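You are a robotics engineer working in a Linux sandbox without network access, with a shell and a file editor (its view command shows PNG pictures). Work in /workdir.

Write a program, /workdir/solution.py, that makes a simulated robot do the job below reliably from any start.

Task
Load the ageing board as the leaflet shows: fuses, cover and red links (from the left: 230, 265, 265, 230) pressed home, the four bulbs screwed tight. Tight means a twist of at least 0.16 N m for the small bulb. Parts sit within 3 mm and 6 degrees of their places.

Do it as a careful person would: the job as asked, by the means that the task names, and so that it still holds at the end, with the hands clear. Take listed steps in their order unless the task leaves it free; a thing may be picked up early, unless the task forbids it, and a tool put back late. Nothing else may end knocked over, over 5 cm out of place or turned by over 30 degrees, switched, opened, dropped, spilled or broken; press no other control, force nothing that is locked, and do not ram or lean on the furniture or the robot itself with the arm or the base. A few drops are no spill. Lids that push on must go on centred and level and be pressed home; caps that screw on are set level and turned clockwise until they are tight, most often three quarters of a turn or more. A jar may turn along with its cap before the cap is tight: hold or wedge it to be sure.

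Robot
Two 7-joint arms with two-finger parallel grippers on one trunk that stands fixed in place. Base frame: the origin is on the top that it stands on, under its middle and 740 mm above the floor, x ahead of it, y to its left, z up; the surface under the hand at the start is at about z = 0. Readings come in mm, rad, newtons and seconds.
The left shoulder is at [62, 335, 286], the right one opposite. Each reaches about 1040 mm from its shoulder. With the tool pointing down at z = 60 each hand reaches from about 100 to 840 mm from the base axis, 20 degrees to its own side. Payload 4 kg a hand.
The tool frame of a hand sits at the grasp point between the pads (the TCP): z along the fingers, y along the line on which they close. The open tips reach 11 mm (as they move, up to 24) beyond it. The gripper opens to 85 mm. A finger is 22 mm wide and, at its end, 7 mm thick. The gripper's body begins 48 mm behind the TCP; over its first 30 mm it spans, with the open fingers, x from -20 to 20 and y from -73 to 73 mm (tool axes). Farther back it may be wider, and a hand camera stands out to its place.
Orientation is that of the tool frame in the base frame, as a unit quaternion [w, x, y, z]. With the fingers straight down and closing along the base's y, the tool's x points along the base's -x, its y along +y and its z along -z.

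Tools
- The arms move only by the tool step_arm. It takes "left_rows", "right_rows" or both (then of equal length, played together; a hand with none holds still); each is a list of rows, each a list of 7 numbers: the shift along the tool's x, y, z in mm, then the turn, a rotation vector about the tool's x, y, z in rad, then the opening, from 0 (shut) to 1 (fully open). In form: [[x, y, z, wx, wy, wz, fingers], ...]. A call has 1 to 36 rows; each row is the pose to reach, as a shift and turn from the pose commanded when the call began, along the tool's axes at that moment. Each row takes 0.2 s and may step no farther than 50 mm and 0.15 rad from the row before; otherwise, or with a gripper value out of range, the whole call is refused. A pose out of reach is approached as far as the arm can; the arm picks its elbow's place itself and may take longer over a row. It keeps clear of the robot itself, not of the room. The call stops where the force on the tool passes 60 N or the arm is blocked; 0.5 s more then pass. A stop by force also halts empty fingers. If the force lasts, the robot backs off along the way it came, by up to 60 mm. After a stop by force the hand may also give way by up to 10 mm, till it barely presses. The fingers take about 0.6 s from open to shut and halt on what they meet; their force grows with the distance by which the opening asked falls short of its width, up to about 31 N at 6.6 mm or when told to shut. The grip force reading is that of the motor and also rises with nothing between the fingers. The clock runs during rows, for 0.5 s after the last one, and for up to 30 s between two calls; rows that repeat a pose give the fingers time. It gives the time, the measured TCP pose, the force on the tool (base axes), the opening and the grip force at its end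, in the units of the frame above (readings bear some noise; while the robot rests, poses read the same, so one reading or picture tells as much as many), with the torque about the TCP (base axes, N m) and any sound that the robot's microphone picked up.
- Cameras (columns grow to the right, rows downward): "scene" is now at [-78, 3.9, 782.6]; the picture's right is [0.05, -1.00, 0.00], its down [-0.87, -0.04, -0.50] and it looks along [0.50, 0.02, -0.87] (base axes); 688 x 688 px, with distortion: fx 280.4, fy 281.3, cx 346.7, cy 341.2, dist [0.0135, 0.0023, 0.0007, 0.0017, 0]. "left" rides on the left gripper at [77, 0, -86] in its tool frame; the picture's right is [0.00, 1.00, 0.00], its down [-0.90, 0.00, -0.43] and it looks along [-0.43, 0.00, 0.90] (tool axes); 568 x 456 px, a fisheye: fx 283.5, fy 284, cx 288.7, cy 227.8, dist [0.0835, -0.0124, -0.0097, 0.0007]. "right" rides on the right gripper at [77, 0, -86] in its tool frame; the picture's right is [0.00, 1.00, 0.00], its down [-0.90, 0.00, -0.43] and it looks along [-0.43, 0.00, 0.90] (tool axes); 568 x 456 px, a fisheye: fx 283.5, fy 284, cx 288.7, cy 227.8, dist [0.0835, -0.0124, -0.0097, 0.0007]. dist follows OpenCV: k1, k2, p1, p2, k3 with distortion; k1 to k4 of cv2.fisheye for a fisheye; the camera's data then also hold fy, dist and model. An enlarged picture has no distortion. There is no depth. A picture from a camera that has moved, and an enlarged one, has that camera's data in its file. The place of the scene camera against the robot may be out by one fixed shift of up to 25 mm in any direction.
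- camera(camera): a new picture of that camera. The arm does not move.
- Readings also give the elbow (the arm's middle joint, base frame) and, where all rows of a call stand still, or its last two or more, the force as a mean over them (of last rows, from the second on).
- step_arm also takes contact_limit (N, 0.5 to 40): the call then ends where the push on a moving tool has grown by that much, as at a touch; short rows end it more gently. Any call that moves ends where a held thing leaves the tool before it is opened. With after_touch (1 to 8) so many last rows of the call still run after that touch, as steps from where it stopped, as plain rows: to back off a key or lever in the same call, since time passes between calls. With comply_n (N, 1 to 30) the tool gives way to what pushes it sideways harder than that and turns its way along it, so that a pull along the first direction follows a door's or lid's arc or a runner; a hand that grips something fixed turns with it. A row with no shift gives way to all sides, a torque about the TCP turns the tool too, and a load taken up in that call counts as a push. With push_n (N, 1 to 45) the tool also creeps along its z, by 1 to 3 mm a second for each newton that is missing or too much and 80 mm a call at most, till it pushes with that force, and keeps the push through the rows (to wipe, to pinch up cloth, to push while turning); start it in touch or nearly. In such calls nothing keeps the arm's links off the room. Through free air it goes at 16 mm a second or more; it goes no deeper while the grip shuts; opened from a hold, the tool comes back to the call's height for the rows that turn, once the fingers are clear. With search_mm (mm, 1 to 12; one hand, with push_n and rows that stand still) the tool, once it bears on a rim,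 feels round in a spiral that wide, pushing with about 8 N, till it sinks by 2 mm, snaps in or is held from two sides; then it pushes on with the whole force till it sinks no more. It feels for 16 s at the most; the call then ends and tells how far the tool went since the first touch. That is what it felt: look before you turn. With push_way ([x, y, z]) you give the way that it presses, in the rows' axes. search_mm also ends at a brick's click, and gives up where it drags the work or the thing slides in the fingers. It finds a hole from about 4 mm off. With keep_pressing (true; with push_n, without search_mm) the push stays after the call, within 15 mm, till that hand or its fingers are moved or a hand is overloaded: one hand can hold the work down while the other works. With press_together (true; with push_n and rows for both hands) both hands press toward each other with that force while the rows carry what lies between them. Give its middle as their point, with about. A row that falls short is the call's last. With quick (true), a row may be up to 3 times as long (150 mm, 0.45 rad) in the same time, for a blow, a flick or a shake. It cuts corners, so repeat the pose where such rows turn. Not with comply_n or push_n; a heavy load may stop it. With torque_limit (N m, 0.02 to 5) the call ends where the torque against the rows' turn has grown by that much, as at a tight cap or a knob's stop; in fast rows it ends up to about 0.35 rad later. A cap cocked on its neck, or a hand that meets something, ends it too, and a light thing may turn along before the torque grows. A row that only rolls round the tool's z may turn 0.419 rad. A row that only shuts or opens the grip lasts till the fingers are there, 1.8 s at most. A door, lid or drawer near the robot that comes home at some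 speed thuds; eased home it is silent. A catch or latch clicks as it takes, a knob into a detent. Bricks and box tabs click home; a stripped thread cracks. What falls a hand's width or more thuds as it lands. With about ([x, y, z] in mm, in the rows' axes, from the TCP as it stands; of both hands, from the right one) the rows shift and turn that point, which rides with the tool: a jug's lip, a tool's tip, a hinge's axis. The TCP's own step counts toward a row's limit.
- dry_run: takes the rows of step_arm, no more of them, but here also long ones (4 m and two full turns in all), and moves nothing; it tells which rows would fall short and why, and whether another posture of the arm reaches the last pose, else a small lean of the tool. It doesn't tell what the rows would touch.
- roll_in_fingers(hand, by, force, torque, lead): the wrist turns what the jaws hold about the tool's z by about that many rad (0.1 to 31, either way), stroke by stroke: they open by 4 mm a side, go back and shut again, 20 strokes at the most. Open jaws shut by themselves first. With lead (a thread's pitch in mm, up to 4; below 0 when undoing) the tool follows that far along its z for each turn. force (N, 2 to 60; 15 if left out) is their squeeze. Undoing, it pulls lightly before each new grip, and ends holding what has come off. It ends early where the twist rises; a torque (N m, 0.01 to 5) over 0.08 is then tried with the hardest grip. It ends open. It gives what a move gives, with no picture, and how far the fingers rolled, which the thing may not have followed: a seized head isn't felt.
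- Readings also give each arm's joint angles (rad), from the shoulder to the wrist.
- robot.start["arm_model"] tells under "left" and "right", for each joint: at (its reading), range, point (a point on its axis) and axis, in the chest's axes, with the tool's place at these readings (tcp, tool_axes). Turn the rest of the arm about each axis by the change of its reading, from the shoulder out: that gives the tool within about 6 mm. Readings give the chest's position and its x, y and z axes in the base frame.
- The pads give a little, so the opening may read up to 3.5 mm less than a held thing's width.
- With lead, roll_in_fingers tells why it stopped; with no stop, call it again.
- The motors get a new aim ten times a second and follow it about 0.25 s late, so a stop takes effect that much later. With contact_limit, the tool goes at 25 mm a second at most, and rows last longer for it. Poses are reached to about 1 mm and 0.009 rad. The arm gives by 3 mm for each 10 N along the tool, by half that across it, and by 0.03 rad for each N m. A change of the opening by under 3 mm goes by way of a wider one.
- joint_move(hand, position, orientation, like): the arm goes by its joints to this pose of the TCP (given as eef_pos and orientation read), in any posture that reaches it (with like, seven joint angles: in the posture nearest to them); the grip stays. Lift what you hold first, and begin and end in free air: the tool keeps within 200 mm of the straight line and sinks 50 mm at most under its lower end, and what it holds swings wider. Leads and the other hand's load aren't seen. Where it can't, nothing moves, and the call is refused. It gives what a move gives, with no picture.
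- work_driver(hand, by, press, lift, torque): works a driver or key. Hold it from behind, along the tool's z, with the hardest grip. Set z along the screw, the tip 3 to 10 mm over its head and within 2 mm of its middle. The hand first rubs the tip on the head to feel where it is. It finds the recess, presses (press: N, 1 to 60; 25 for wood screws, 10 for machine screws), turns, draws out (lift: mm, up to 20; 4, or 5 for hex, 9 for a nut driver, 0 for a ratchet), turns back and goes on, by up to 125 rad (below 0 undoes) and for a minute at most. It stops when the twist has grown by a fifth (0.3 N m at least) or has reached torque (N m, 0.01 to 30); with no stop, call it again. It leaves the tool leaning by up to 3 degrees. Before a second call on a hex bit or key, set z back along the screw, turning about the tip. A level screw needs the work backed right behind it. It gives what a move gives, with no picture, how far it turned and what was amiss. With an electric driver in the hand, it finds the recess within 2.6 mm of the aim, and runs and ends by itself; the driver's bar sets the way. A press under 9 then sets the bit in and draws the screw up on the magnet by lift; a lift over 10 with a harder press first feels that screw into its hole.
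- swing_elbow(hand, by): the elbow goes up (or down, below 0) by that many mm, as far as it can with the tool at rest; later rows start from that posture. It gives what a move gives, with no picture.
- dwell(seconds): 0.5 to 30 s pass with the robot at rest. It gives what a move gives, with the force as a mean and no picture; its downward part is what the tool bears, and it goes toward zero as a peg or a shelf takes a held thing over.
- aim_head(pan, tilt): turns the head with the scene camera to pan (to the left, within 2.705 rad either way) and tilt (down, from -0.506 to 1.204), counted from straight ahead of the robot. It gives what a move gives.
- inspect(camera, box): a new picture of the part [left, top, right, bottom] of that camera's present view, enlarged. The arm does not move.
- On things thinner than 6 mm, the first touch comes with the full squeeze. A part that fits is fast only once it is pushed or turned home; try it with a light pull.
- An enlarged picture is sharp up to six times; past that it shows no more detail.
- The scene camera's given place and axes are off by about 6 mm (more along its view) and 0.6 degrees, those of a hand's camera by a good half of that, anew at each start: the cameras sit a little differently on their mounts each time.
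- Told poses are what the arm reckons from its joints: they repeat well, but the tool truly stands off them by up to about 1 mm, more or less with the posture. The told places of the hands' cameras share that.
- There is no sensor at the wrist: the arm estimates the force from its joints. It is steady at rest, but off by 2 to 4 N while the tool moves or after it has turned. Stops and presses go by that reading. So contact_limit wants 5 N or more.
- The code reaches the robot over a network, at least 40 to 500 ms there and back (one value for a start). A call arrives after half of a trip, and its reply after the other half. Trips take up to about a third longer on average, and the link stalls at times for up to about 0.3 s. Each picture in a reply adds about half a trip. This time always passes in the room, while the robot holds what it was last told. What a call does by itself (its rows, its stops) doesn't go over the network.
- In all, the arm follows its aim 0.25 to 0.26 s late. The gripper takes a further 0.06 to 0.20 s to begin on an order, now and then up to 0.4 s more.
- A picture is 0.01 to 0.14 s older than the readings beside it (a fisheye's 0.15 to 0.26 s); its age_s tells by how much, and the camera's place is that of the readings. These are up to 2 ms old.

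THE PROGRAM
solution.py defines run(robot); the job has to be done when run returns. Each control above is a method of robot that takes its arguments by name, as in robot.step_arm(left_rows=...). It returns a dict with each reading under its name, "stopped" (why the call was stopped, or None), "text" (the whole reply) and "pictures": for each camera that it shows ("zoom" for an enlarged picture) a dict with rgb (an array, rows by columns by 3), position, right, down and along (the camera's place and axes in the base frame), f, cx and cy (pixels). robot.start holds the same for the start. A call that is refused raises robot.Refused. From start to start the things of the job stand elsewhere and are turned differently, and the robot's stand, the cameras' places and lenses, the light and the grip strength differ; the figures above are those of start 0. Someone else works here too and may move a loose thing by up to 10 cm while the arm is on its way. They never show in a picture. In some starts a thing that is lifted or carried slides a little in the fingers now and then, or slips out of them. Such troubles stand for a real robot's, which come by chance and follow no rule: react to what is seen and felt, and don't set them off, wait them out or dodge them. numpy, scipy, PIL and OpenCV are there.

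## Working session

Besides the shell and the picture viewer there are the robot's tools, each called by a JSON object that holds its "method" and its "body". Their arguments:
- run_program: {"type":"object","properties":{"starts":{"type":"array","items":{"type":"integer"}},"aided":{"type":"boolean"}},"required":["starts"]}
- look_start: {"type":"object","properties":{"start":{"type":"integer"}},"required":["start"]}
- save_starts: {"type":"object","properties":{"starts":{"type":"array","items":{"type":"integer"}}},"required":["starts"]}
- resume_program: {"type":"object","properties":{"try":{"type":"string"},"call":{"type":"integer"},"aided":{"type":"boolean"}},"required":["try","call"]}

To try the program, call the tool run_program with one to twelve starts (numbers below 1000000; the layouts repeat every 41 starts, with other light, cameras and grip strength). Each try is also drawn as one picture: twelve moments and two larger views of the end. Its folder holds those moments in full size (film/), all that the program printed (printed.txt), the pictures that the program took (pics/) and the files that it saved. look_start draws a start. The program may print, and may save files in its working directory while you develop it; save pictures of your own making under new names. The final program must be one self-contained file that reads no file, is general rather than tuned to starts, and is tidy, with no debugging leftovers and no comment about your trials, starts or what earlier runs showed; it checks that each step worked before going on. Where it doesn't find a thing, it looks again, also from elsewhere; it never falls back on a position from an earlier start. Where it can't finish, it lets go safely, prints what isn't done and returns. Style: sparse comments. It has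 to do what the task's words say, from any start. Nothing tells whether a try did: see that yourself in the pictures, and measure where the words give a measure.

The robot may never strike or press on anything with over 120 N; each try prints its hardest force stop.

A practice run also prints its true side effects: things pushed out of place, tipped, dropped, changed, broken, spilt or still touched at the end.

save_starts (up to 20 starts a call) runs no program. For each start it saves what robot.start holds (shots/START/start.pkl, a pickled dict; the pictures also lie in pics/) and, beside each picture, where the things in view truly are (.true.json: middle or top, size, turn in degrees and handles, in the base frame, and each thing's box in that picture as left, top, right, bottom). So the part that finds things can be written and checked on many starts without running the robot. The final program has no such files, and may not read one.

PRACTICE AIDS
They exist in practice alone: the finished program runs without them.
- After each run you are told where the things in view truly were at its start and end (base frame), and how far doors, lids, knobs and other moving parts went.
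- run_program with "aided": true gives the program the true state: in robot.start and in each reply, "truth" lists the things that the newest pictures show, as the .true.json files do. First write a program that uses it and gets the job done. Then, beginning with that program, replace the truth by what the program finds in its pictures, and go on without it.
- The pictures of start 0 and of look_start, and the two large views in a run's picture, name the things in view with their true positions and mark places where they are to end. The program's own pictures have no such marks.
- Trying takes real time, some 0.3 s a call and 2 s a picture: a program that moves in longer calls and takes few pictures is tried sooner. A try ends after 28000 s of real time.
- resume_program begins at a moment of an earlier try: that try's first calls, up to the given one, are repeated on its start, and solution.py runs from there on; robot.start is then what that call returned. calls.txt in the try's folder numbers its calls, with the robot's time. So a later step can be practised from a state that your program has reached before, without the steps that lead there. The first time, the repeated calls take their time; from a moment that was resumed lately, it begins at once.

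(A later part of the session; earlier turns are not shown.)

View /workdir/v/a.png

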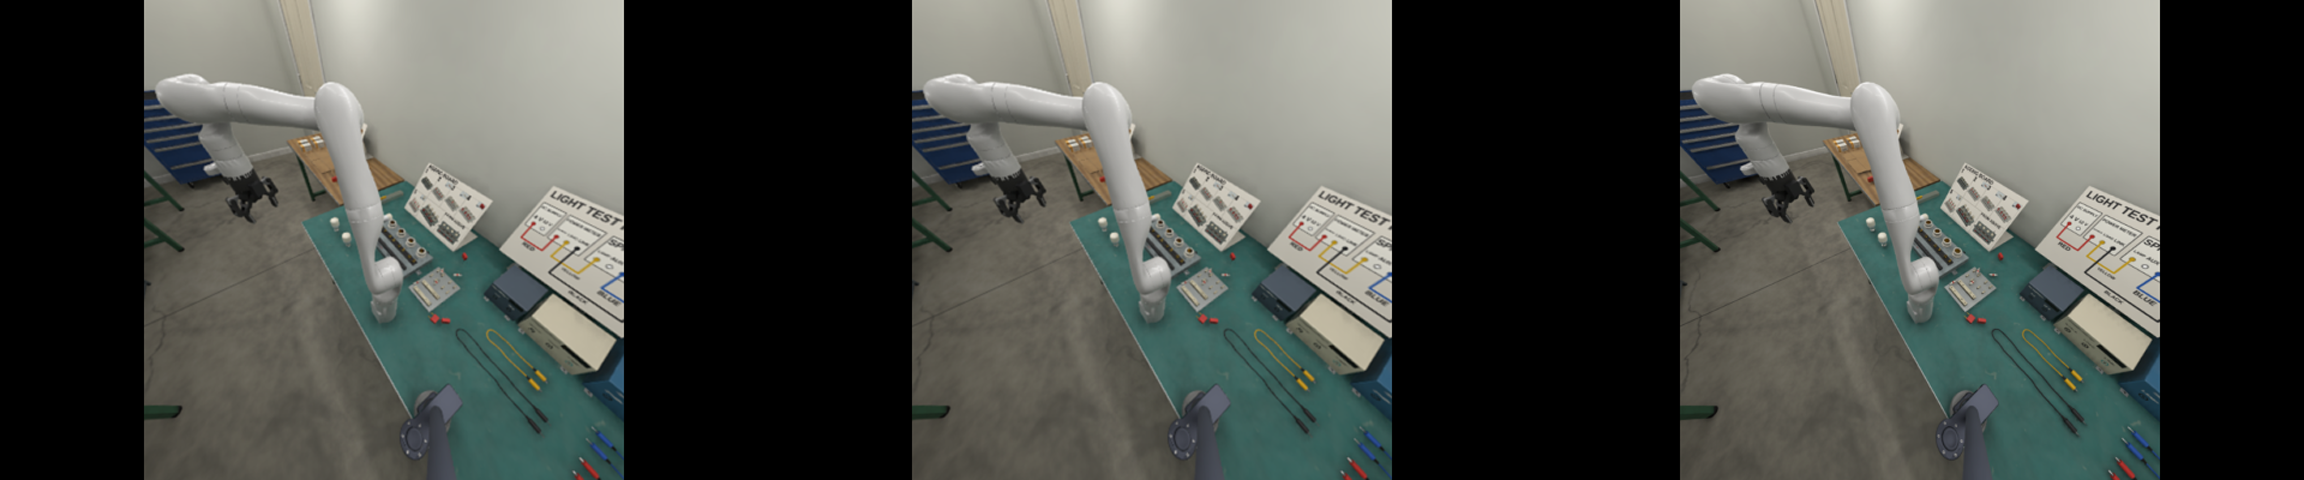

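```bash
cd /workdir && cat build.py && cat src/a_core.py src/b_models.py src/c_view.py
```

```text
import glob,sys
src=''.join(open(f).read() for f in sorted(glob.glob('/workdir/src/*.py'))).rstrip()+'\n'
open('/workdir/sol.py','w').write(src)
if len(sys.argv)>1:
    open('/workdir/solution.py','w').write(src+''.join('\n\n'+open(f'/workdir/dev/{a}.py').read() for a in sys.argv[1:] if a!='final'))
"""Loads the ageing board: fuses, cover, links, bulbs.

Lengths are in mm and poses are 4 x 4 matrices in the base frame. Parts are found by fitting
their outlines in several pictures; grips and paths are chosen against a model of the bench.
"""
import collections
import functools
import itertools
import time

import cv2
import numpy as np
from scipy.spatial.transform import Rotation

X, Y, Z = np.eye(3)
DEG = np.pi / 180


class Setback(Exception):
    """A step did not work; the part is looked for and tried again."""


# ---------------------------------------------------------------- geometry

def norm(v):
    return np.linalg.norm(v, axis=-1)


def unit(v):
    v = np.asarray(v, float)
    return v / np.maximum(norm(v), 1e-9)[..., None]


def dot(a, b):
    return (a * b).sum(-1)


def wrap(angle):
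    return (angle + np.pi) % (2 * np.pi) - np.pi


def ramp(x, low, high):
    return np.clip((x - low) / (high - low), 0, 1)


def heading(angle):
    return np.stack([np.cos(angle), np.sin(angle), np.zeros_like(angle)], -1)


def frame(axes, origin=(0, 0, 0)):
    origin = np.asarray(origin, float)
    T = np.zeros(np.broadcast_shapes(axes.shape[:-2], origin.shape[:-1]) + (4, 4))
    T[..., :3, :3], T[..., :3, 3], T[..., 3, 3] = axes, origin, 1
    return T


def shift(by):
    return frame(np.eye(3), by)


def turn(axis, angle=1.0):
    v = np.asarray(axis, float) * np.asarray(angle, float)[..., None]
    return frame(Rotation.from_rotvec(v.reshape(-1, 3)).as_matrix().reshape(v.shape + (3,)))


def turn_of(T):
    return Rotation.from_matrix(T[..., :3, :3]).as_rotvec()


def swing(a, b):
    """The smallest turn that takes direction a to direction b."""
    return turn(unit(np.cross(a, b) + 1e-8 * X), np.arccos(np.clip(dot(a, b), -1, 1)))


def pos(T):
    return T[..., :3, 3]


def inv(T):
    back = np.swapaxes(T[..., :3, :3], -1, -2)
    return frame(back, -(back @ T[..., :3, 3:])[..., 0])


def rotate(T, vectors):
    return vectors @ np.swapaxes(T[..., :3, :3], -1, -2)


def apply(T, points):
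    points = np.asarray(points, float)
    return rotate(T, points) + (pos(T) if points.ndim == 1 else pos(T)[..., None, :])


def twist(v):
    return shift(v[:3]) @ turn(v[3:])


DOWN = turn(Y, np.pi)


# A solid is a row: its pose, three half sizes and a radius that rounds it about its z.

def solid(T, half, radius=0):
    return np.r_[T.ravel(), half, radius]


def box(x0, x1, y0, y1, z0, z1):
    low, high = np.array([x0, y0, z0]), np.array([x1, y1, z1])
    return solid(shift((low + high) / 2), abs(high - low) / 2)


def post(x, y, radius, z0, z1):
    return solid(shift([x, y, (z0 + z1) / 2]), [0, 0, abs(z1 - z0) / 2], radius)


def rod(a, b, radius):
    return solid(shift((a + b) / 2) @ swing(Z, unit(b - a)), [0, 0, norm(b - a) / 2 + radius], radius)


def placed(T, solids):
    solids = np.array(solids).reshape(-1, 20)
    solids[:, :16] = (T @ solids[:, :16].reshape(-1, 4, 4)).reshape(-1, 16)
    return solids


def distance(points, solids, far=60.0):
    """Signed distance from points to the nearest solid, cut off at far."""
    flat = np.ascontiguousarray(np.reshape(points, (-1, 3)).T, np.float32)
    best = np.full(flat.shape[1], far, np.float32)
    if not best.size:
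        return best.reshape(np.shape(points)[:-1])
    low, high = flat.min(1), flat.max(1)
    for row in solids:
        T, half, radius = row[:16].reshape(4, 4), row[16:19], row[19]
        span = abs(T[:3, :3]) @ (half + [radius, radius, 0]) + far
        if (pos(T) - span > high).any() or (pos(T) + span < low).any():
            continue
        near = np.flatnonzero((abs(flat - np.float32(pos(T))[:, None]) < np.float32(span)[:, None]).all(0))
        q = abs(T[:3, :3].T @ (flat[:, near] - T[:3, 3:])) - half[:, None]
        side = np.hypot(*np.maximum(q[:2], 0)) + np.minimum(q[:2].max(0), 0) - radius
        d = np.hypot(np.maximum(side, 0), np.maximum(q[2], 0)) + np.minimum(np.maximum(side, q[2]), 0)
        best[near] = np.minimum(best[near], d)
    return best.reshape(np.shape(points)[:-1])


def hidden(points, eye, solids, skip=2.5):
    """Which points have a solid between them and the eye."""
    ray = eye - points
    length = norm(ray)
    ray = ray / length[:, None]
    blocked = np.zeros(len(points), bool)
    for row in solids:
        T, half, radius = row[:16].reshape(4, 4), row[16:19], row[19]
        start, way = (points - pos(T)) @ T[:3, :3], ray @ T[:3, :3] + 1e-9
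        edge = np.sign(way) * (half + [radius, radius, 0])
        enter, leave = ((-edge - start) / way).max(1), ((edge - start) / way).min(1)
        if radius:
            a, b = dot(way[:, :2], way[:, :2]), dot(way[:, :2], start[:, :2])
            root = np.sqrt(np.maximum(b * b - a * (dot(start[:, :2], start[:, :2]) - radius ** 2), 0))
            enter, leave = np.maximum(enter, (-b - root) / a), np.minimum(leave, (-b + root) / a)
        blocked |= np.maximum(enter, skip) < np.minimum(leave, length - 30)
    return blocked


def skin(solids, step):
    """Points on the surface of solids, about step apart."""
    points = []
    for row in solids:
        T, half, radius = row[:16].reshape(4, 4), row[16:19], row[19]
        ticks = [np.linspace(-h, h, int(np.ceil(2 * h / step)) + 1) for h in half]
        if radius:
            ring = radius * heading(np.linspace(0, 2 * np.pi, max(12, int(6.3 * radius / step)), endpoint=False))
            own = (ring + ticks[2][:, None, None] * Z).reshape(-1, 3)
            own = np.vstack([own, half[2] * Z, -half[2] * Z])
        else:
            own = np.stack(np.meshgrid(*ticks), -1).reshape(-1, 3)
            own = own[(abs(own) > half - 1e-6).any(1)]
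        points.append(apply(T, own))
    return np.vstack(points)


# ---------------------------------------------------------------- shapes

# Colour weights that are higher inside an edge than outside it; PALE takes any contrast.
RED, YELLOW, LIGHT, PALE = np.array([[1, -.5, -.5], [.5, .5, -1], [.6, .2, .2], [0, 0, 0]])


def edge(points, along, out, tone, faces, radius=0):
    """Edge samples; they show where just one of the two faces looks at the camera."""
    columns = np.broadcast_arrays(points, along, out, tone, faces[0], faces[1], np.full(3, radius))
    return np.stack(columns, -2).reshape(-1, 7, 3).astype(float)


def line(a, b, count):
    a, b = np.array(a, float), np.array(b, float)
    return a + (np.arange(count)[:, None] + 0.5) / count * (b - a), unit(b - a)


def compass(count):
    return heading(np.arange(count) * 2 * np.pi / count)


def disc(x, y, z, radius, tone, count=16):
    out = compass(count)
    return edge([x, y, z] + radius * out, np.cross(Z, out), out, tone, (Z, 0 * Z))


def panel(corners, tone, step):
    corners = np.array(corners, float)
    face = unit(np.cross(corners[1] - corners[0], corners[2] - corners[1]))
    sides = [line(a, b, int(norm(b - a) / step) + 2) for a, b in zip(corners, np.roll(corners, -1, 0))]
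    return np.vstack([edge(p, t, np.cross(t, face), tone, (face, 0 * Z)) for p, t in sides])


def block_outline(middle, half, radius, tone, step):
    half, axes, edges = np.array(half) - radius, np.eye(3), []
    for k, s, t in itertools.product(range(3), (-1, 1), (-1, 1)):
        a, b = s * axes[k - 1], t * axes[k - 2]
        points, along = line((a + b - axes[k]) * half, (a + b + axes[k]) * half, int(2 * half[k] / step) + 1)
        edges.append(edge(points + middle, along, a + b, tone, (a, b), radius))
    return np.vstack(edges)


def lathe_outline(profile, tone, step, count=24):
    """Outline of a convex body turned about z, from (radius, z) pairs going upward."""
    out, profile = compass(count), np.array(profile, float)
    rings = [r * out + z * Z for r, z in profile]
    slopes = unit(np.diff(profile, axis=0))
    faces = [dz * out - dr * Z for dr, dz in slopes]
    edges = [edge(ring, np.cross(Z, out), a + b, tone, (a, b)) for ring, a, b in zip(rings[1:], faces, faces[1:])]
    for k, face in enumerate(faces):
        if slopes[k, 1] > 0.3:
            sides = [rotate(turn(Z, s * np.pi / count), face) for s in (-1, 1)]
            n = int(norm(profile[k + 1] - profile[k]) / step) + 1
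            points = rings[k] + ((np.arange(n) + 0.5) / n)[:, None, None] * (rings[k + 1] - rings[k])
            edges.append(edge(points, unit(rings[k + 1] - rings[k]), face, tone, sides))
    return np.vstack(edges)


def fuse_outline():
    out = compass(14)
    arcs = [edge(5 * out + 3 * s * Z, np.cross(Z, out), s * Z, RED, (out, 0 * Z)) for s in (-1, 1)]
    sides = [lathe_outline([(5.1, low), (5.1, high)], tone, 2.5)
             for low, high, tone in ((-18, -3.5, PALE), (-2.5, 2.5, RED), (3.5, 18, PALE))]
    return np.vstack(arcs + sides)


# The rig's frame: on the bench under the middle of the fuse strip, y along it toward channel 1.
CHANNELS = (120, 40, -40, -120)
VOLTS = (230, 265, 265, 230)
BAR_X, SOCKET_X = -58, 62
CUPS = [(-5 + a, 280 + b) for a in (-42, 42) for b in (-40, 40)]
BOARD, STRIP = box(-88, 98, -170, 170, 0, 30), box(-15.25, 15.25, -149.4, 149.4, 30, 35)
BAR, TRAY, PLATE = box(-66, -50, -147, 147, 30, 46), box(-90, 100, -348, -212, 0, 6), box(-68, 58, 219, 341, 0, 6)
BENCH = box(-360, 440, -2000, 490, -50, 0)
RIG = [BENCH, BOARD, STRIP, BAR, TRAY, PLATE, box(-12, 12, -192, 192, 0, 2), box(98, 124, -129, -117, 0, 20),
       *[post(0, y, 4.5, 0, 4.5) for y in (-184, 184)],
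       *[post(SOCKET_X, y, r, 30, z) for y in CHANNELS for r, z in ((20, 61), (23, 36))],
       *[box(x - 1.3, x + 1.3, y + d - 3.5, y + d + 3.5, 35, 50.7) for y in CHANNELS for d in (-14.5, 14.5) for x in (-7, 7)],
       *[box(-4, 4, y + d - 1, y + d + 1, 35, 46) for y in CHANNELS for d in (-21, 21)],
       *[box(x - 8, x + 8, -329, -231, 6, 21) for x in (-70, -20)],
       *[box(x + a, x + b, y - 3, y + 3, 6, z) for x in (33, 77) for y in (-330, -302, -258, -230)
         for a, b, z in ((-8.5, -5.7, 17.5), (-5.7, 5.7, 15), (5.7, 8.5, 17.5))],
       *[post(x, y, 19.5, 6, 30) for x, y in CUPS]]
SURROUNDS = [box(160, 325, -1300, -420, 0, 100), box(440, 600, -2000, 2000, 0, 1500), post(280, -920, 190, 60, 440),
             solid(shift([375, -750, 265]) @ turn(Y, 18.4 * DEG), [22, 415, 165]), box(300, 420, -420, -365, 0, 130)]
RIG_OUTLINE = np.vstack([
    *[disc(BAR_X, y + d, 46, 2.3, -LIGHT, 8) for y in CHANNELS for d in (-19, 0, 19)],
    *[disc(x, y + d, 21, 2.4, -LIGHT, 8) for x in (-70, -20) for y in (-312, -248) for d in (-9.5, 9.5)],
    *[disc(SOCKET_X, y, 61, 15.6, YELLOW - LIGHT / 2, 20) for y in CHANNELS],
    *[block_outline(pos(s[:16].reshape(4, 4)), s[16:19], r, tone, 20)
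      for s, r, tone in ((BOARD, 1.5, LIGHT), (STRIP, 0.5, -LIGHT), (BAR, 0, -LIGHT), (TRAY, 0.5, LIGHT))]])

LEAFLET = [solid(shift([-21, 0, 132]) @ turn(Y, 29.6 * DEG), [4, 213, 155]), box(-60, 98, -213, 213, 0, 60),
           box(0, 98, -213, 213, 0, 170)]
LEAFLET_OUTLINE = panel([(-96, 210, 1), (-96, -210, 1), (54, -210, 264), (54, 210, 264)], LIGHT, 45)

MAST = [post(0, 0, 58, 0, 110), box(-60, 88, -32, 32, 60, 140), rod(100 * Z, 760 * Z - 110 * X, 28)]


def tip_reach(gap):
    """How far the fingertips reach beyond the TCP at an opening."""
    return np.sqrt(57.5 ** 2 - (gap / 2 - 5.5) ** 2) - 33.4


def pads(gap):
    tip, y = tip_reach(gap), gap / 2
    return [box(-11, 11, s * y, s * (y + 7), tip - 38, tip) for s in (-1, 1)]


def knuckles(gap):
    tip, y = tip_reach(gap), gap / 2
    steps = ((8, 7, 13, 10, 38), (14, 4, 21, 34, 58))
    return [box(-x, x, s * (y + y0), s * (y + y1), tip - z1, tip - z0) for s in (-1, 1) for x, y0, y1, z0, z1 in steps]


HAND = [box(-20, 20, -73, 73, -95, -40), post(0, 0, 45, -150, -62), box(-58, 97, -18, 18, -125, -68),
        box(30, 78, -48, 48, -200, -145), post(0, 0, 50, -360, -150)]


# ---------------------------------------------------------------- pictures

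def told_pose(picture):
    u, _, v = np.linalg.svd(np.array([picture["right"], picture["down"], picture["along"]]).T)
    return frame(u @ v, picture["position"])


class View:
    """A picture with the pose of its camera and the solids of the robot that may hide things."""

    def __init__(self, picture, pose, screens=(), tool=None):
        self.picture, self.pose, self.screens, self.tool = picture, pose, screens, tool
        self.focal = np.array([picture["f"], picture.get("fy", picture["f"])])
        self.middle = np.array([picture["cx"], picture["cy"]])
        self.size = np.array(picture["rgb"].shape[1::-1])
        self.rgb = cv2.GaussianBlur(picture["rgb"].astype(np.float32), (0, 0), 0.8)

    @property
    def eye(self):
        return pos(self.pose)

    def project(self, points):
        q = (points - self.eye) @ self.pose[:3, :3]
        xy = q[..., :2] / np.maximum(q[..., 2:], 1e-3)
        model, k = self.picture.get("model"), self.picture.get("dist")
        if model == "fisheye":
            r = np.maximum(norm(xy), 1e-9)
            t = np.minimum(np.arctan(r), 1.35)
            xy = xy * (t * np.polyval([k[3], k[2], k[1], k[0], 1], t * t) / r)[..., None]
        elif model:
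            rr = dot(xy, xy)[..., None]
            skew = np.array([k[3], k[2]])
            xy = xy * (np.polyval([k[4], k[1], k[0], 1], np.minimum(rr, 4)) + 2 * dot(xy, skew)[..., None]) + rr * skew
        return xy * self.focal + self.middle

    def ray(self, pixels):
        xy = ((np.reshape(pixels, (-1, 1, 2)) - self.middle) / self.focal).astype(float)
        model, k = self.picture.get("model"), np.array(self.picture.get("dist", 0), float)
        if model == "fisheye":
            xy = cv2.fisheye.undistortPoints(xy, np.eye(3), k)
        elif model:
            xy = cv2.undistortPoints(xy, np.eye(3), k)
        rays = unit(rotate(self.pose, np.c_[xy[:, 0], np.ones(len(xy))]))
        return rays.reshape(np.shape(pixels)[:-1] + (3,))

    def at_height(self, pixels, z):
        ray = self.ray(pixels)
        return self.eye + ray * ((z - self.eye[2]) / np.minimum(ray[..., 2], -1e-3))[..., None]

    def frames(self, points):
        uv = self.project(points)
        inside = ((uv > 2) & (uv < self.size - 3)).all(-1)
        return inside & (dot(unit(points - self.eye), self.pose[:3, 2]) > 0.53)

    def sees(self, points, solids):
        seen = self.frames(points)
        seen[seen] = ~hidden(points[seen], self.eye, [*solids, *self.screens])
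        return seen

    def grain(self, point):
        """Size of a pixel at a point, in mm."""
        across = unit(np.cross(point - self.eye, self.pose[:3, 1]))
        return 1 / max(norm(self.project(point + across) - self.project(point)), 1e-3)

    def colours(self, points):
        uv = np.clip(self.project(points), -9, 9999).astype(np.float32).reshape(-1, 2)
        padded = np.resize(uv, (len(uv) // 512 + 1, 512, 2))
        found = cv2.remap(self.rgb, padded, None, cv2.INTER_LINEAR, borderMode=cv2.BORDER_REPLICATE)
        return found.reshape(-1, 3)[:len(uv)].reshape(np.shape(points))
```

```bash
cd /workdir && cat src/d_fit.py src/e_parts.py
```

```text
def redness(c):
    other = np.maximum(c[..., 1], c[..., 2])
    return ramp((c[..., 0] - other) / (c[..., 0] + other + 10), 0.08, 0.22) * (1 - yellowness(c))


def yellowness(c):
    return ramp((c[..., 1] - c[..., 2]) / (c[..., 0] + 20), 0.15, 0.3) * (c[..., 0] > c[..., 1])


def paleness(c):
    return ramp(c.min(-1) / (c.max(-1) + 1), 0.66, 0.78) * ramp(c.min(-1), 35, 60)


def plainness(picture):
    """Pale, and free of edges."""
    soft, kernel = cv2.GaussianBlur(picture, (0, 0), 1), np.ones((3, 3), np.uint8)
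    rough = norm(cv2.morphologyEx(soft, cv2.MORPH_GRADIENT, kernel)) / (soft.mean(-1) + 20)
    return paleness(soft) * (rough < 0.12)


def contrast(inner, outer, tone):
    step = inner - outer
    return np.where(tone.any(-1), dot(step, tone), norm(step)) / (inner.mean(-1) + outer.mean(-1) + 30) * 2


def outline(edges, poses, eye):
    """The edge samples that show from an eye: pose index, point, tangent, outward normal and tone."""
    sight = unit(apply(inv(poses), eye)[:, None] - edges[:, 0])
    painted = 0.25 * ~edges[:, 5].any(1)
    index, sample = np.nonzero((dot(sight, edges[:, 4]) > painted) != (dot(sight, edges[:, 5]) > 0))
    point, along, out, tone, _, _, radius = edges[sample].transpose(1, 0, 2)
    normal = unit(np.cross(along, sight[index, sample]))
    normal *= np.sign(dot(normal, out))[:, None]
    turned = np.stack([point + radius * normal, along, normal], 1) @ poses[index, :3, :3].transpose(0, 2, 1)
    return index, turned[:, 0] + pos(poses)[index], turned[:, 1], turned[:, 2], tone


def likeness(edges, poses, views, width):
    """For each pose, how well the pictures show that outline, from 0 to 1."""
    total = np.zeros(len(poses))
    for view, first in itertools.product(views, range(0, len(poses), 1000)):
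        some = poses[first:first + 1000]
        index, point, _, normal, tone = outline(edges, some, view.eye)
        normal *= max(width, 1.2 * view.grain(pos(some[0])))
        inner, outer = view.colours(point - normal), view.colours(point + normal)
        kind = np.select([(tone == t).all(1) for t in (RED, YELLOW, PALE)], [f(inner) for f in (redness, yellowness, paleness)], 1)
        score = kind * np.sqrt(ramp(contrast(inner, outer, tone), 0.04, 0.5))
        total[first:first + 1000] += np.bincount(index, score, len(some)) / (np.bincount(index, None, len(some)) + 1e-9)
    return total / max(len(views), 1)


def match(edges, pose, view, reach, solids):
    """Finds edges near an outline. Gives model points, the planes through the camera on which they
    were seen, and a weight that is 0 where no edge was found."""
    _, point, along, normal, tone = outline(edges, pose[None], view.eye)
    seen = view.sees(point + normal, solids)
    if not seen.any():
        return np.zeros((0, 3)), np.zeros((0, 3)), np.zeros(0)
    point, along, normal, tone = point[seen], along[seen], normal[seen], tone[seen]
    grain = view.grain(point.mean(0))
    reach = max(reach, 2.5 * grain)
    offsets, step = np.linspace(-reach, reach, 25, retstep=True)
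    spots, half = point[:, None] + offsets[:, None] * normal[:, None], max(step, 0.8 * grain) * normal[:, None]
    inner, outer = view.colours(spots - half), view.colours(spots + half)
    rise = contrast(inner, outer, tone[:, None])
    slope = rise * (inner.mean(-1) + outer.mean(-1) + 30)
    peak = (slope[:, 1:-1] >= slope[:, :-2]) & (slope[:, 1:-1] > slope[:, 2:])
    merit = peak * np.sqrt(ramp(rise[:, 1:-1], 0.04, 0.5))
    k, rows = (merit * (1 - 0.5 * (offsets[1:-1] / reach) ** 2)).argmax(1), np.arange(len(point))
    a, b, c = (slope[rows, k + d] for d in range(3))
    offset = offsets[k + 1] + step * np.clip((a - c) / np.minimum(2 * (a - 2 * b + c), -1e-9), -0.5, 0.5)
    plane = unit(np.cross(along, point + offset[:, None] * normal - view.eye))
    return apply(inv(pose), point), plane @ view.pose[:3, :3], np.minimum(2 * merit[rows, k], 1)


def misfit(matches, pose, cameras):
    return np.concatenate([dot(apply(inv(camera) @ pose, points), planes) for (points, planes, _), camera in zip(matches, cameras)])


def adjust(errors, weight, noise, spread, start):
    """Robust least squares; spread is each unknown's expected size, 0 where it is fixed."""
    spread = np.array(spread, float)
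    free = np.flatnonzero(spread)
    now, steps = errors(start), np.diag(spread)[free]
    slopes = np.stack([(errors(start + 1e-4 * s) - now) * 1e4 for s in steps], 1)
    change = np.zeros(len(free))
    for slack in (8, 5, 3, 2, 1.5, 1, 1):
        w = weight / noise ** 2 / (1 + ((now + slopes @ change) / (slack * noise)) ** 2) ** 1.5
        change = np.linalg.solve(slopes.T * w @ slopes + np.eye(len(free)), -slopes.T @ (w * now) - start[free] / spread[free])
    return start + change @ steps


def fit(edges, guess, views, reaches, spread, solids, axes=None):
    """Moves a pose till its outline lies on the pictures' edges, free along and about the given axes
    as far as spread says. Gives the pose and, per view, the share of the outline that agrees."""
    pivot = frame(np.eye(3) if axes is None else axes[:3, :3], pos(guess))
    cameras, change = [view.pose for view in views], np.zeros(6)

    def moved(v):
        return pivot @ twist(v) @ inv(pivot) @ guess

    for reach in reaches:
        matches = [match(edges, moved(change), view, reach, solids) for view in views]
        grains = [view.grain(apply(guess, m[0].mean(0))) if len(m[0]) else 1 for view, m in zip(views, matches)]
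        counts = [len(m[0]) for m in matches]
        noise, weight = np.repeat(0.15 + 0.5 * np.array(grains), counts), np.concatenate([m[2] for m in matches])
        change = adjust(lambda v: misfit(matches, moved(v), cameras), weight, noise, spread, change)
    agree = (abs(misfit(matches, moved(change), cameras)) < 2 * noise) * (weight > 0)
    return moved(change), np.array([a.mean() if len(a) > 7 else np.nan for a in np.split(agree, np.cumsum(counts)[:-1])])


def rig_guesses(view, screens, step=6, cells=145):
    """Poses at which a plan of the rig correlates with the picture, the likeliest first."""
    around, ticks = view.at_height(view.middle, 0), step * np.arange(-cells, cells + 1)
    ground = around + np.stack(np.meshgrid(ticks, ticks, 38, indexing="ij"), -1).reshape(-1, 3)
    red, green, _ = view.colours(ground).T
    plan = np.float32([ramp(red, 0, np.percentile(red, 90)), 0.5 * ramp((green - red) / (green + red + 10), 0.1, 0.2)]).T
    plan[~view.sees(ground, screens)] = 0.4, 0.15
    plan = cv2.GaussianBlur(plan.reshape(len(ticks), -1, 2), (0, 0), 1)
    points = np.mgrid[-130:141:step, -385:221:step, 38:39][..., 0].transpose(1, 2, 0)
    rims, bores = ([post(SOCKET_X, y, radius, 0, 61) for y in CHANNELS] for radius in (21, 13))
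    layers = [([TRAY], 5, 0.7), ([BOARD], 1, 0.5), ([BOARD], 29, 0.6), ([STRIP, BAR], 34, 0.2), ([BAR], 45, 0.2),
              (rims, 38, 1), (rims, 60, 1), (bores, 60, 0.4)]
    guesses = []
    for yaw in range(-180, 180, 4):
        pose, pattern = shift(around) @ turn(Z, yaw * DEG), np.full((*points.shape[:2], 2), (0.25, 0.5), np.float32)
        eye = apply(inv(pose), view.eye)
        for solids, z, shade in layers:
            pattern[distance(points + (z - 38) * eye / eye[2], solids, 1) < 0] = shade, 0
        turned = cv2.warpAffine(plan, cv2.getRotationMatrix2D((cells, cells), -yaw, 1), plan.shape[:2])
        scores = cv2.matchTemplate(turned, cv2.GaussianBlur(pattern, (0, 0), 1), cv2.TM_CCOEFF_NORMED)
        for _ in range(3):
            _, score, _, (j, i) = cv2.minMaxLoc(scores)
            cv2.circle(scores, (j, i), 10, -1, -1)
            offset = [ticks[i], ticks[j], 38] - points[0, 0]
            guesses.append((score + 0.1 * np.cos(yaw * DEG) - norm(offset) / 5000, pose @ shift(offset)))
    poses = [pose for _, pose in sorted(guesses, key=lambda guess: -guess[0])]
    return [pose for k, pose in enumerate(poses[:60]) if all(norm(pos(pose) - pos(other)) > 25 for other in poses[:k])]


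def find_leaflet(view, rig, solids):
    x, y, yaw = np.mgrid[150:420:12, -400:400:16, -30:31:4].reshape(3, -1)
    poses = rig @ shift(np.c_[x, y, 0 * x]) @ turn(Z, yaw * DEG)
    guess = poses[likeness(LEAFLET_OUTLINE, poses, [view], 10).argmax()]
    return fit(LEAFLET_OUTLINE, guess, [view], (16, 10, 6), (20, 20, 0, 0, 0, 0.1), solids)


def level(T):
    return shift(pos(T) * [1, 1, 0]) @ turn(Z, np.arctan2(T[1, 0], T[0, 0]))


def sight_rig(view, guess, screens):
    """The rig's pose as one picture shows it, and the share of its outline that agrees."""
    pivot = level(frame(guess[:3, :3], view.at_height(view.size / 2, 40)))
    for span, step, lift, yaw in ((42, 6, 12, 0.03), (6, 2, 5, 0.015), (2, 1, 2, 0.006)):
        x, y, z, a = np.mgrid[-span:span + 1:step, -span:span + 1:step, -2:3, -1:2].reshape(4, -1)
        toward = unit(view.eye - pos(pivot))
        poses = shift(np.c_[x, y, 0 * x] + np.outer(z * lift, toward)) @ pivot @ turn(Z, a * yaw) @ inv(pivot) @ guess
        guess = poses[likeness(RIG_OUTLINE[::3], poses, [view], 0.6 * step).argmax()]
    solids = [*screens, *placed(guess, RIG)]
    rig, agree = fit(RIG_OUTLINE, guess, [view], (4, 3, 2, 1.5), (10, 10, 10, 0.015, 0.015, 0.05), solids)
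    return rig, np.nan_to_num(agree[0])


def align(arm, views, rigs):
    """The level pose of the rig and the camera's mounting error that explain all views."""
    matches = [match(RIG_OUTLINE, rig, view, 1.5, placed(rig, RIG)) for view, rig in zip(views, rigs)]
    weight, change = np.concatenate([m[2] for m in matches]), np.zeros(12)

    def errors(v):
        return misfit(matches, level(rigs[0]) @ twist(v[:6]), [arm.camera(view.tool, v[6:]) for view in views])

    for noise in (3, 0.6, 0.3):
        change = adjust(errors, weight, noise, [20, 20, 0, 0, 0, 0.1, 4, 4, 4, 0.01, 0.01, 0.01], change)
    return level(rigs[0]) @ twist(change[:6]), change[6:]


# ---------------------------------------------------------------- parts

def turns(axis, degrees):
    return turn(axis, np.array(degrees) * DEG)


def pairs(A, B):
    return (A[:, None] @ B).reshape(-1, 4, 4)


def both_ways(*values):
    return sorted({sign * value for value in values for sign in (-1, 1)})


Grip = collections.namedtuple("Grip", "tool width cost seats")


def grips(width, yaw, pitches, offsets, depths, cost=0, steepest=90):
    """Tool poses in a part's frame. The part's origin lies offset from the middle of the pads and depth
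    from their tips; grips pitched more than steepest only serve to put the part down elsewhere."""
    return [Grip(turn(Z, way * DEG) @ DOWN @ turn(Y, pitch * DEG) @ shift([offset, 0, depth - tip_reach(width)]), width,
                 cost + (offset / 7) ** 2 + 4 * (1 - depth / depths[0]) ** 2, abs(pitch) <= steepest)
            for way, pitch, offset, depth in itertools.product((yaw, yaw + 180), both_ways(*pitches), both_ways(*offsets), depths)]


# A part's frame is at the middle of its coloured piece, with the rig's axes once the part is seated.

class Fuse:
    name, colour, girth = "fuse", staticmethod(redness), (1.5, 4.6)
    outline = np.concatenate([rotate(turn(X, 90 * DEG), fuse_outline()[:, :3]), fuse_outline()[:, 3:4],
                              rotate(turn(X, 90 * DEG), fuse_outline()[:, 4:])], 1)
    solids = [solid(turn(X, 90 * DEG), [0, 0, 19], 5.15)]
    rests = shift(5.2 * Z) @ turns(X, [0])
    seats = [[0, y, 46] for y in CHANNELS]


class Cover:
    name, colour, girth = "cover", staticmethod(yellowness), (3.6, 11)
    outline = block_outline([0, 0, 0], [5, 22, 7], 2.3, YELLOW, 3)
    solids = [box(-5, 5, -22, 22, -7, 7), box(-19, 19, -153, 153, -33, -7)]
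    rests = shift(33 * Z) @ turns(X, [0])
    seats = [[0, 0, 65]]


class Link:
    name, colour, girth = "link", staticmethod(redness), (4.2, 17)
    outline = block_outline([0, 0, 0], [6.5, 15, 12], 1.8, RED, 3)
    solids = [box(-6.5, 6.5, -15, 15, -12, 12), post(0, -9.5, 2, -26, -12), post(0, 9.5, 2, -26, -12)]
    rests = np.array([shift(26 * Z), shift(6.5 * Z) @ turn(Y, 90 * DEG), shift(15 * Z) @ turn(X, 90 * DEG)])
    seats = [[BAR_X, y + {230: 9.5, 265: -9.5}[volts], 58.3] for y, volts in zip(CHANNELS, VOLTS)]


class Bulb:
    name, colour, girth = "bulb", staticmethod(plainness), (11, 28)
    outline = np.vstack([lathe_outline([(15, -35), (22.5, -14), (22.5, 14), (21.3, 18.5), (18, 22), (12, 23.8), (0, 24)], PALE, 5),
                         lathe_outline([(13, -52), (13, -37)], PALE, 5)])
    solids = [post(0, 0, 22.5, -18, 24), post(0, 0, 19, -30, -18), post(0, 0, 13.3, -61, -30)]
    rests = np.array([shift(61 * Z), shift(50 * Z) @ turn(X, 40 * DEG), shift(24 * Z) @ turn(X, 80 * DEG)])
    seats = [[SOCKET_X, y, 99.5] for y in CHANNELS]


class Part:
    def __init__(self, kind, pose, agree=1.0):
        self.kind, self.pose, self.agree = kind, pose, agree

    @property
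    def solids(self):
        return placed(self.pose, self.kind.solids)


def spots(kind, view):
    """Middles of patches that have a kind's colour and about its width."""
    depth = cv2.distanceTransform(np.uint8(kind.colour(view.rgb) > 0.5), cv2.DIST_L2, 5)
    for _ in range(120):
        _, radius, _, peak = cv2.minMaxLoc(depth)
        if radius < 1.3:
            break
        ridge = np.argwhere(cv2.floodFill(np.uint8(depth > 0.7 * radius), None, peak, 2, flags=8)[1] == 2)[:, ::-1]
        for pixel in [peak, *ridge[::len(ridge) // 20 + 1].tolist()]:
            cv2.circle(depth, pixel, int(1.2 * radius + 1), 0, -1)
        if kind.girth[0] < radius * view.grain(view.at_height(ridge.mean(0), pos(kind.rests)[:, 2].mean())) < kind.girth[1]:
            yield ridge.mean(0)


def search(kind, views, view, pixel):
    """Poses near a pixel's ray that look like the kind: one bred from each of its ways of resting."""
    random, trust, size = np.random.default_rng(0), 1 if len(views) > 1 else 0.3, np.mean(kind.girth)
    for rest, free in [(kind.rests[0], 0), *[(rest, trust) for rest in kind.rests]]:
        poses = pairs(shift(np.outer([0, 6, 12][:len(views) + 1], Z)), turns(Z, range(0, 360, 10))) @ rest
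        poses[:, :3, 3] = view.at_height(pixel, pos(poses)[:, 2])
        for scale in (1, 1, 0.7, 0.5, 0.3, 0.15):
            scores = likeness(kind.outline, poses, views, 0.6 + 0.15 * size * scale)
            if scores.max() < 0.6 - 0.35 * scale:
                break
            poses = np.resize(poses[np.argsort(-scores)[:int(20 * scale)]], (300, 4, 4))
            change = random.normal(size=(300, 6)) * [1, 1, trust, free, free, 1] * scale * np.linspace(0, 1, 300)[:, None]
            poses = frame((turn(0.3 * change[:, 3:]) @ poses)[:, :3, :3], pos(poses) + (1 + 0.25 * size) * change[:, :3])
        else:
            yield poses[0]


def measure(kind, guess, views, solids):
    """Fits a part to its views, upright where it nearly is."""
    trust = 1 if len(views) > 1 else 0.3
    pose, agree = fit(kind.outline, guess, views, (3, 2, 1.2), [3, 3, 3 * trust, 0.1 * trust, 0.1 * trust, 0.1], solids)
    if kind is Link:
        pose = max((pose, pose @ turn(Y, np.pi)), key=lambda way: pin_evidence(way, views, solids))
    if kind is Fuse:
        pose = frame(np.c_[unit(np.cross(pose[:3, 1], Z)), pose[:3, 1], unit(Z - pose[2, 1] * pose[:3, 1])], pos(pose))
    if pose[2, 2] > np.cos(2.5 * DEG):
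        pose, agree = fit(kind.outline, frame(level(pose)[:3, :3], pos(pose)), views, (1.2,), [3, 3, 3 * trust, 0, 0, 0.1], solids)
    return Part(kind, pose, np.nan_to_num(agree, nan=0.4).mean())


def pin_evidence(pose, views, solids):
    pins = apply(pose, [[0, y, z] for y in (-9.5, 9.5) for z in range(-24, -13)])
    brass = np.mean([yellowness(view.colours(pins)) for view in views])
    return brass + 0.6 * pose[2, 2] ** 3 + 0.3 * min(distance(pins, solids).min(), 0)


def detect(views, kinds, solids, wanted):
    """The parts that views of one place show, where wanted says so."""
    parts = []
    for kind, view in itertools.product(kinds, views):
        for pixel in spots(kind, view):
            point = view.at_height(pixel, pos(kind.rests)[:, 2].mean())
            taken = [s for part in parts for s in part.solids]
            if not wanted(point) or hidden(view.at_height(pixel[None], 0), view.eye, taken)[0] or not view.sees(view.at_height(pixel[None], 65), solids)[0]:
                continue
            best = None
            for guess in search(kind, views, view, pixel):
                part = measure(kind, guess, views, solids + taken)
                if part.agree > (best.agree + 0.04 if best else 0.6) and distance(skin(part.solids, 6), solids + taken).min() > -10 / len(views):
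                    best = part
                    if part.agree > 0.9:
                        break
            parts += [best] if best else []
    return parts
```

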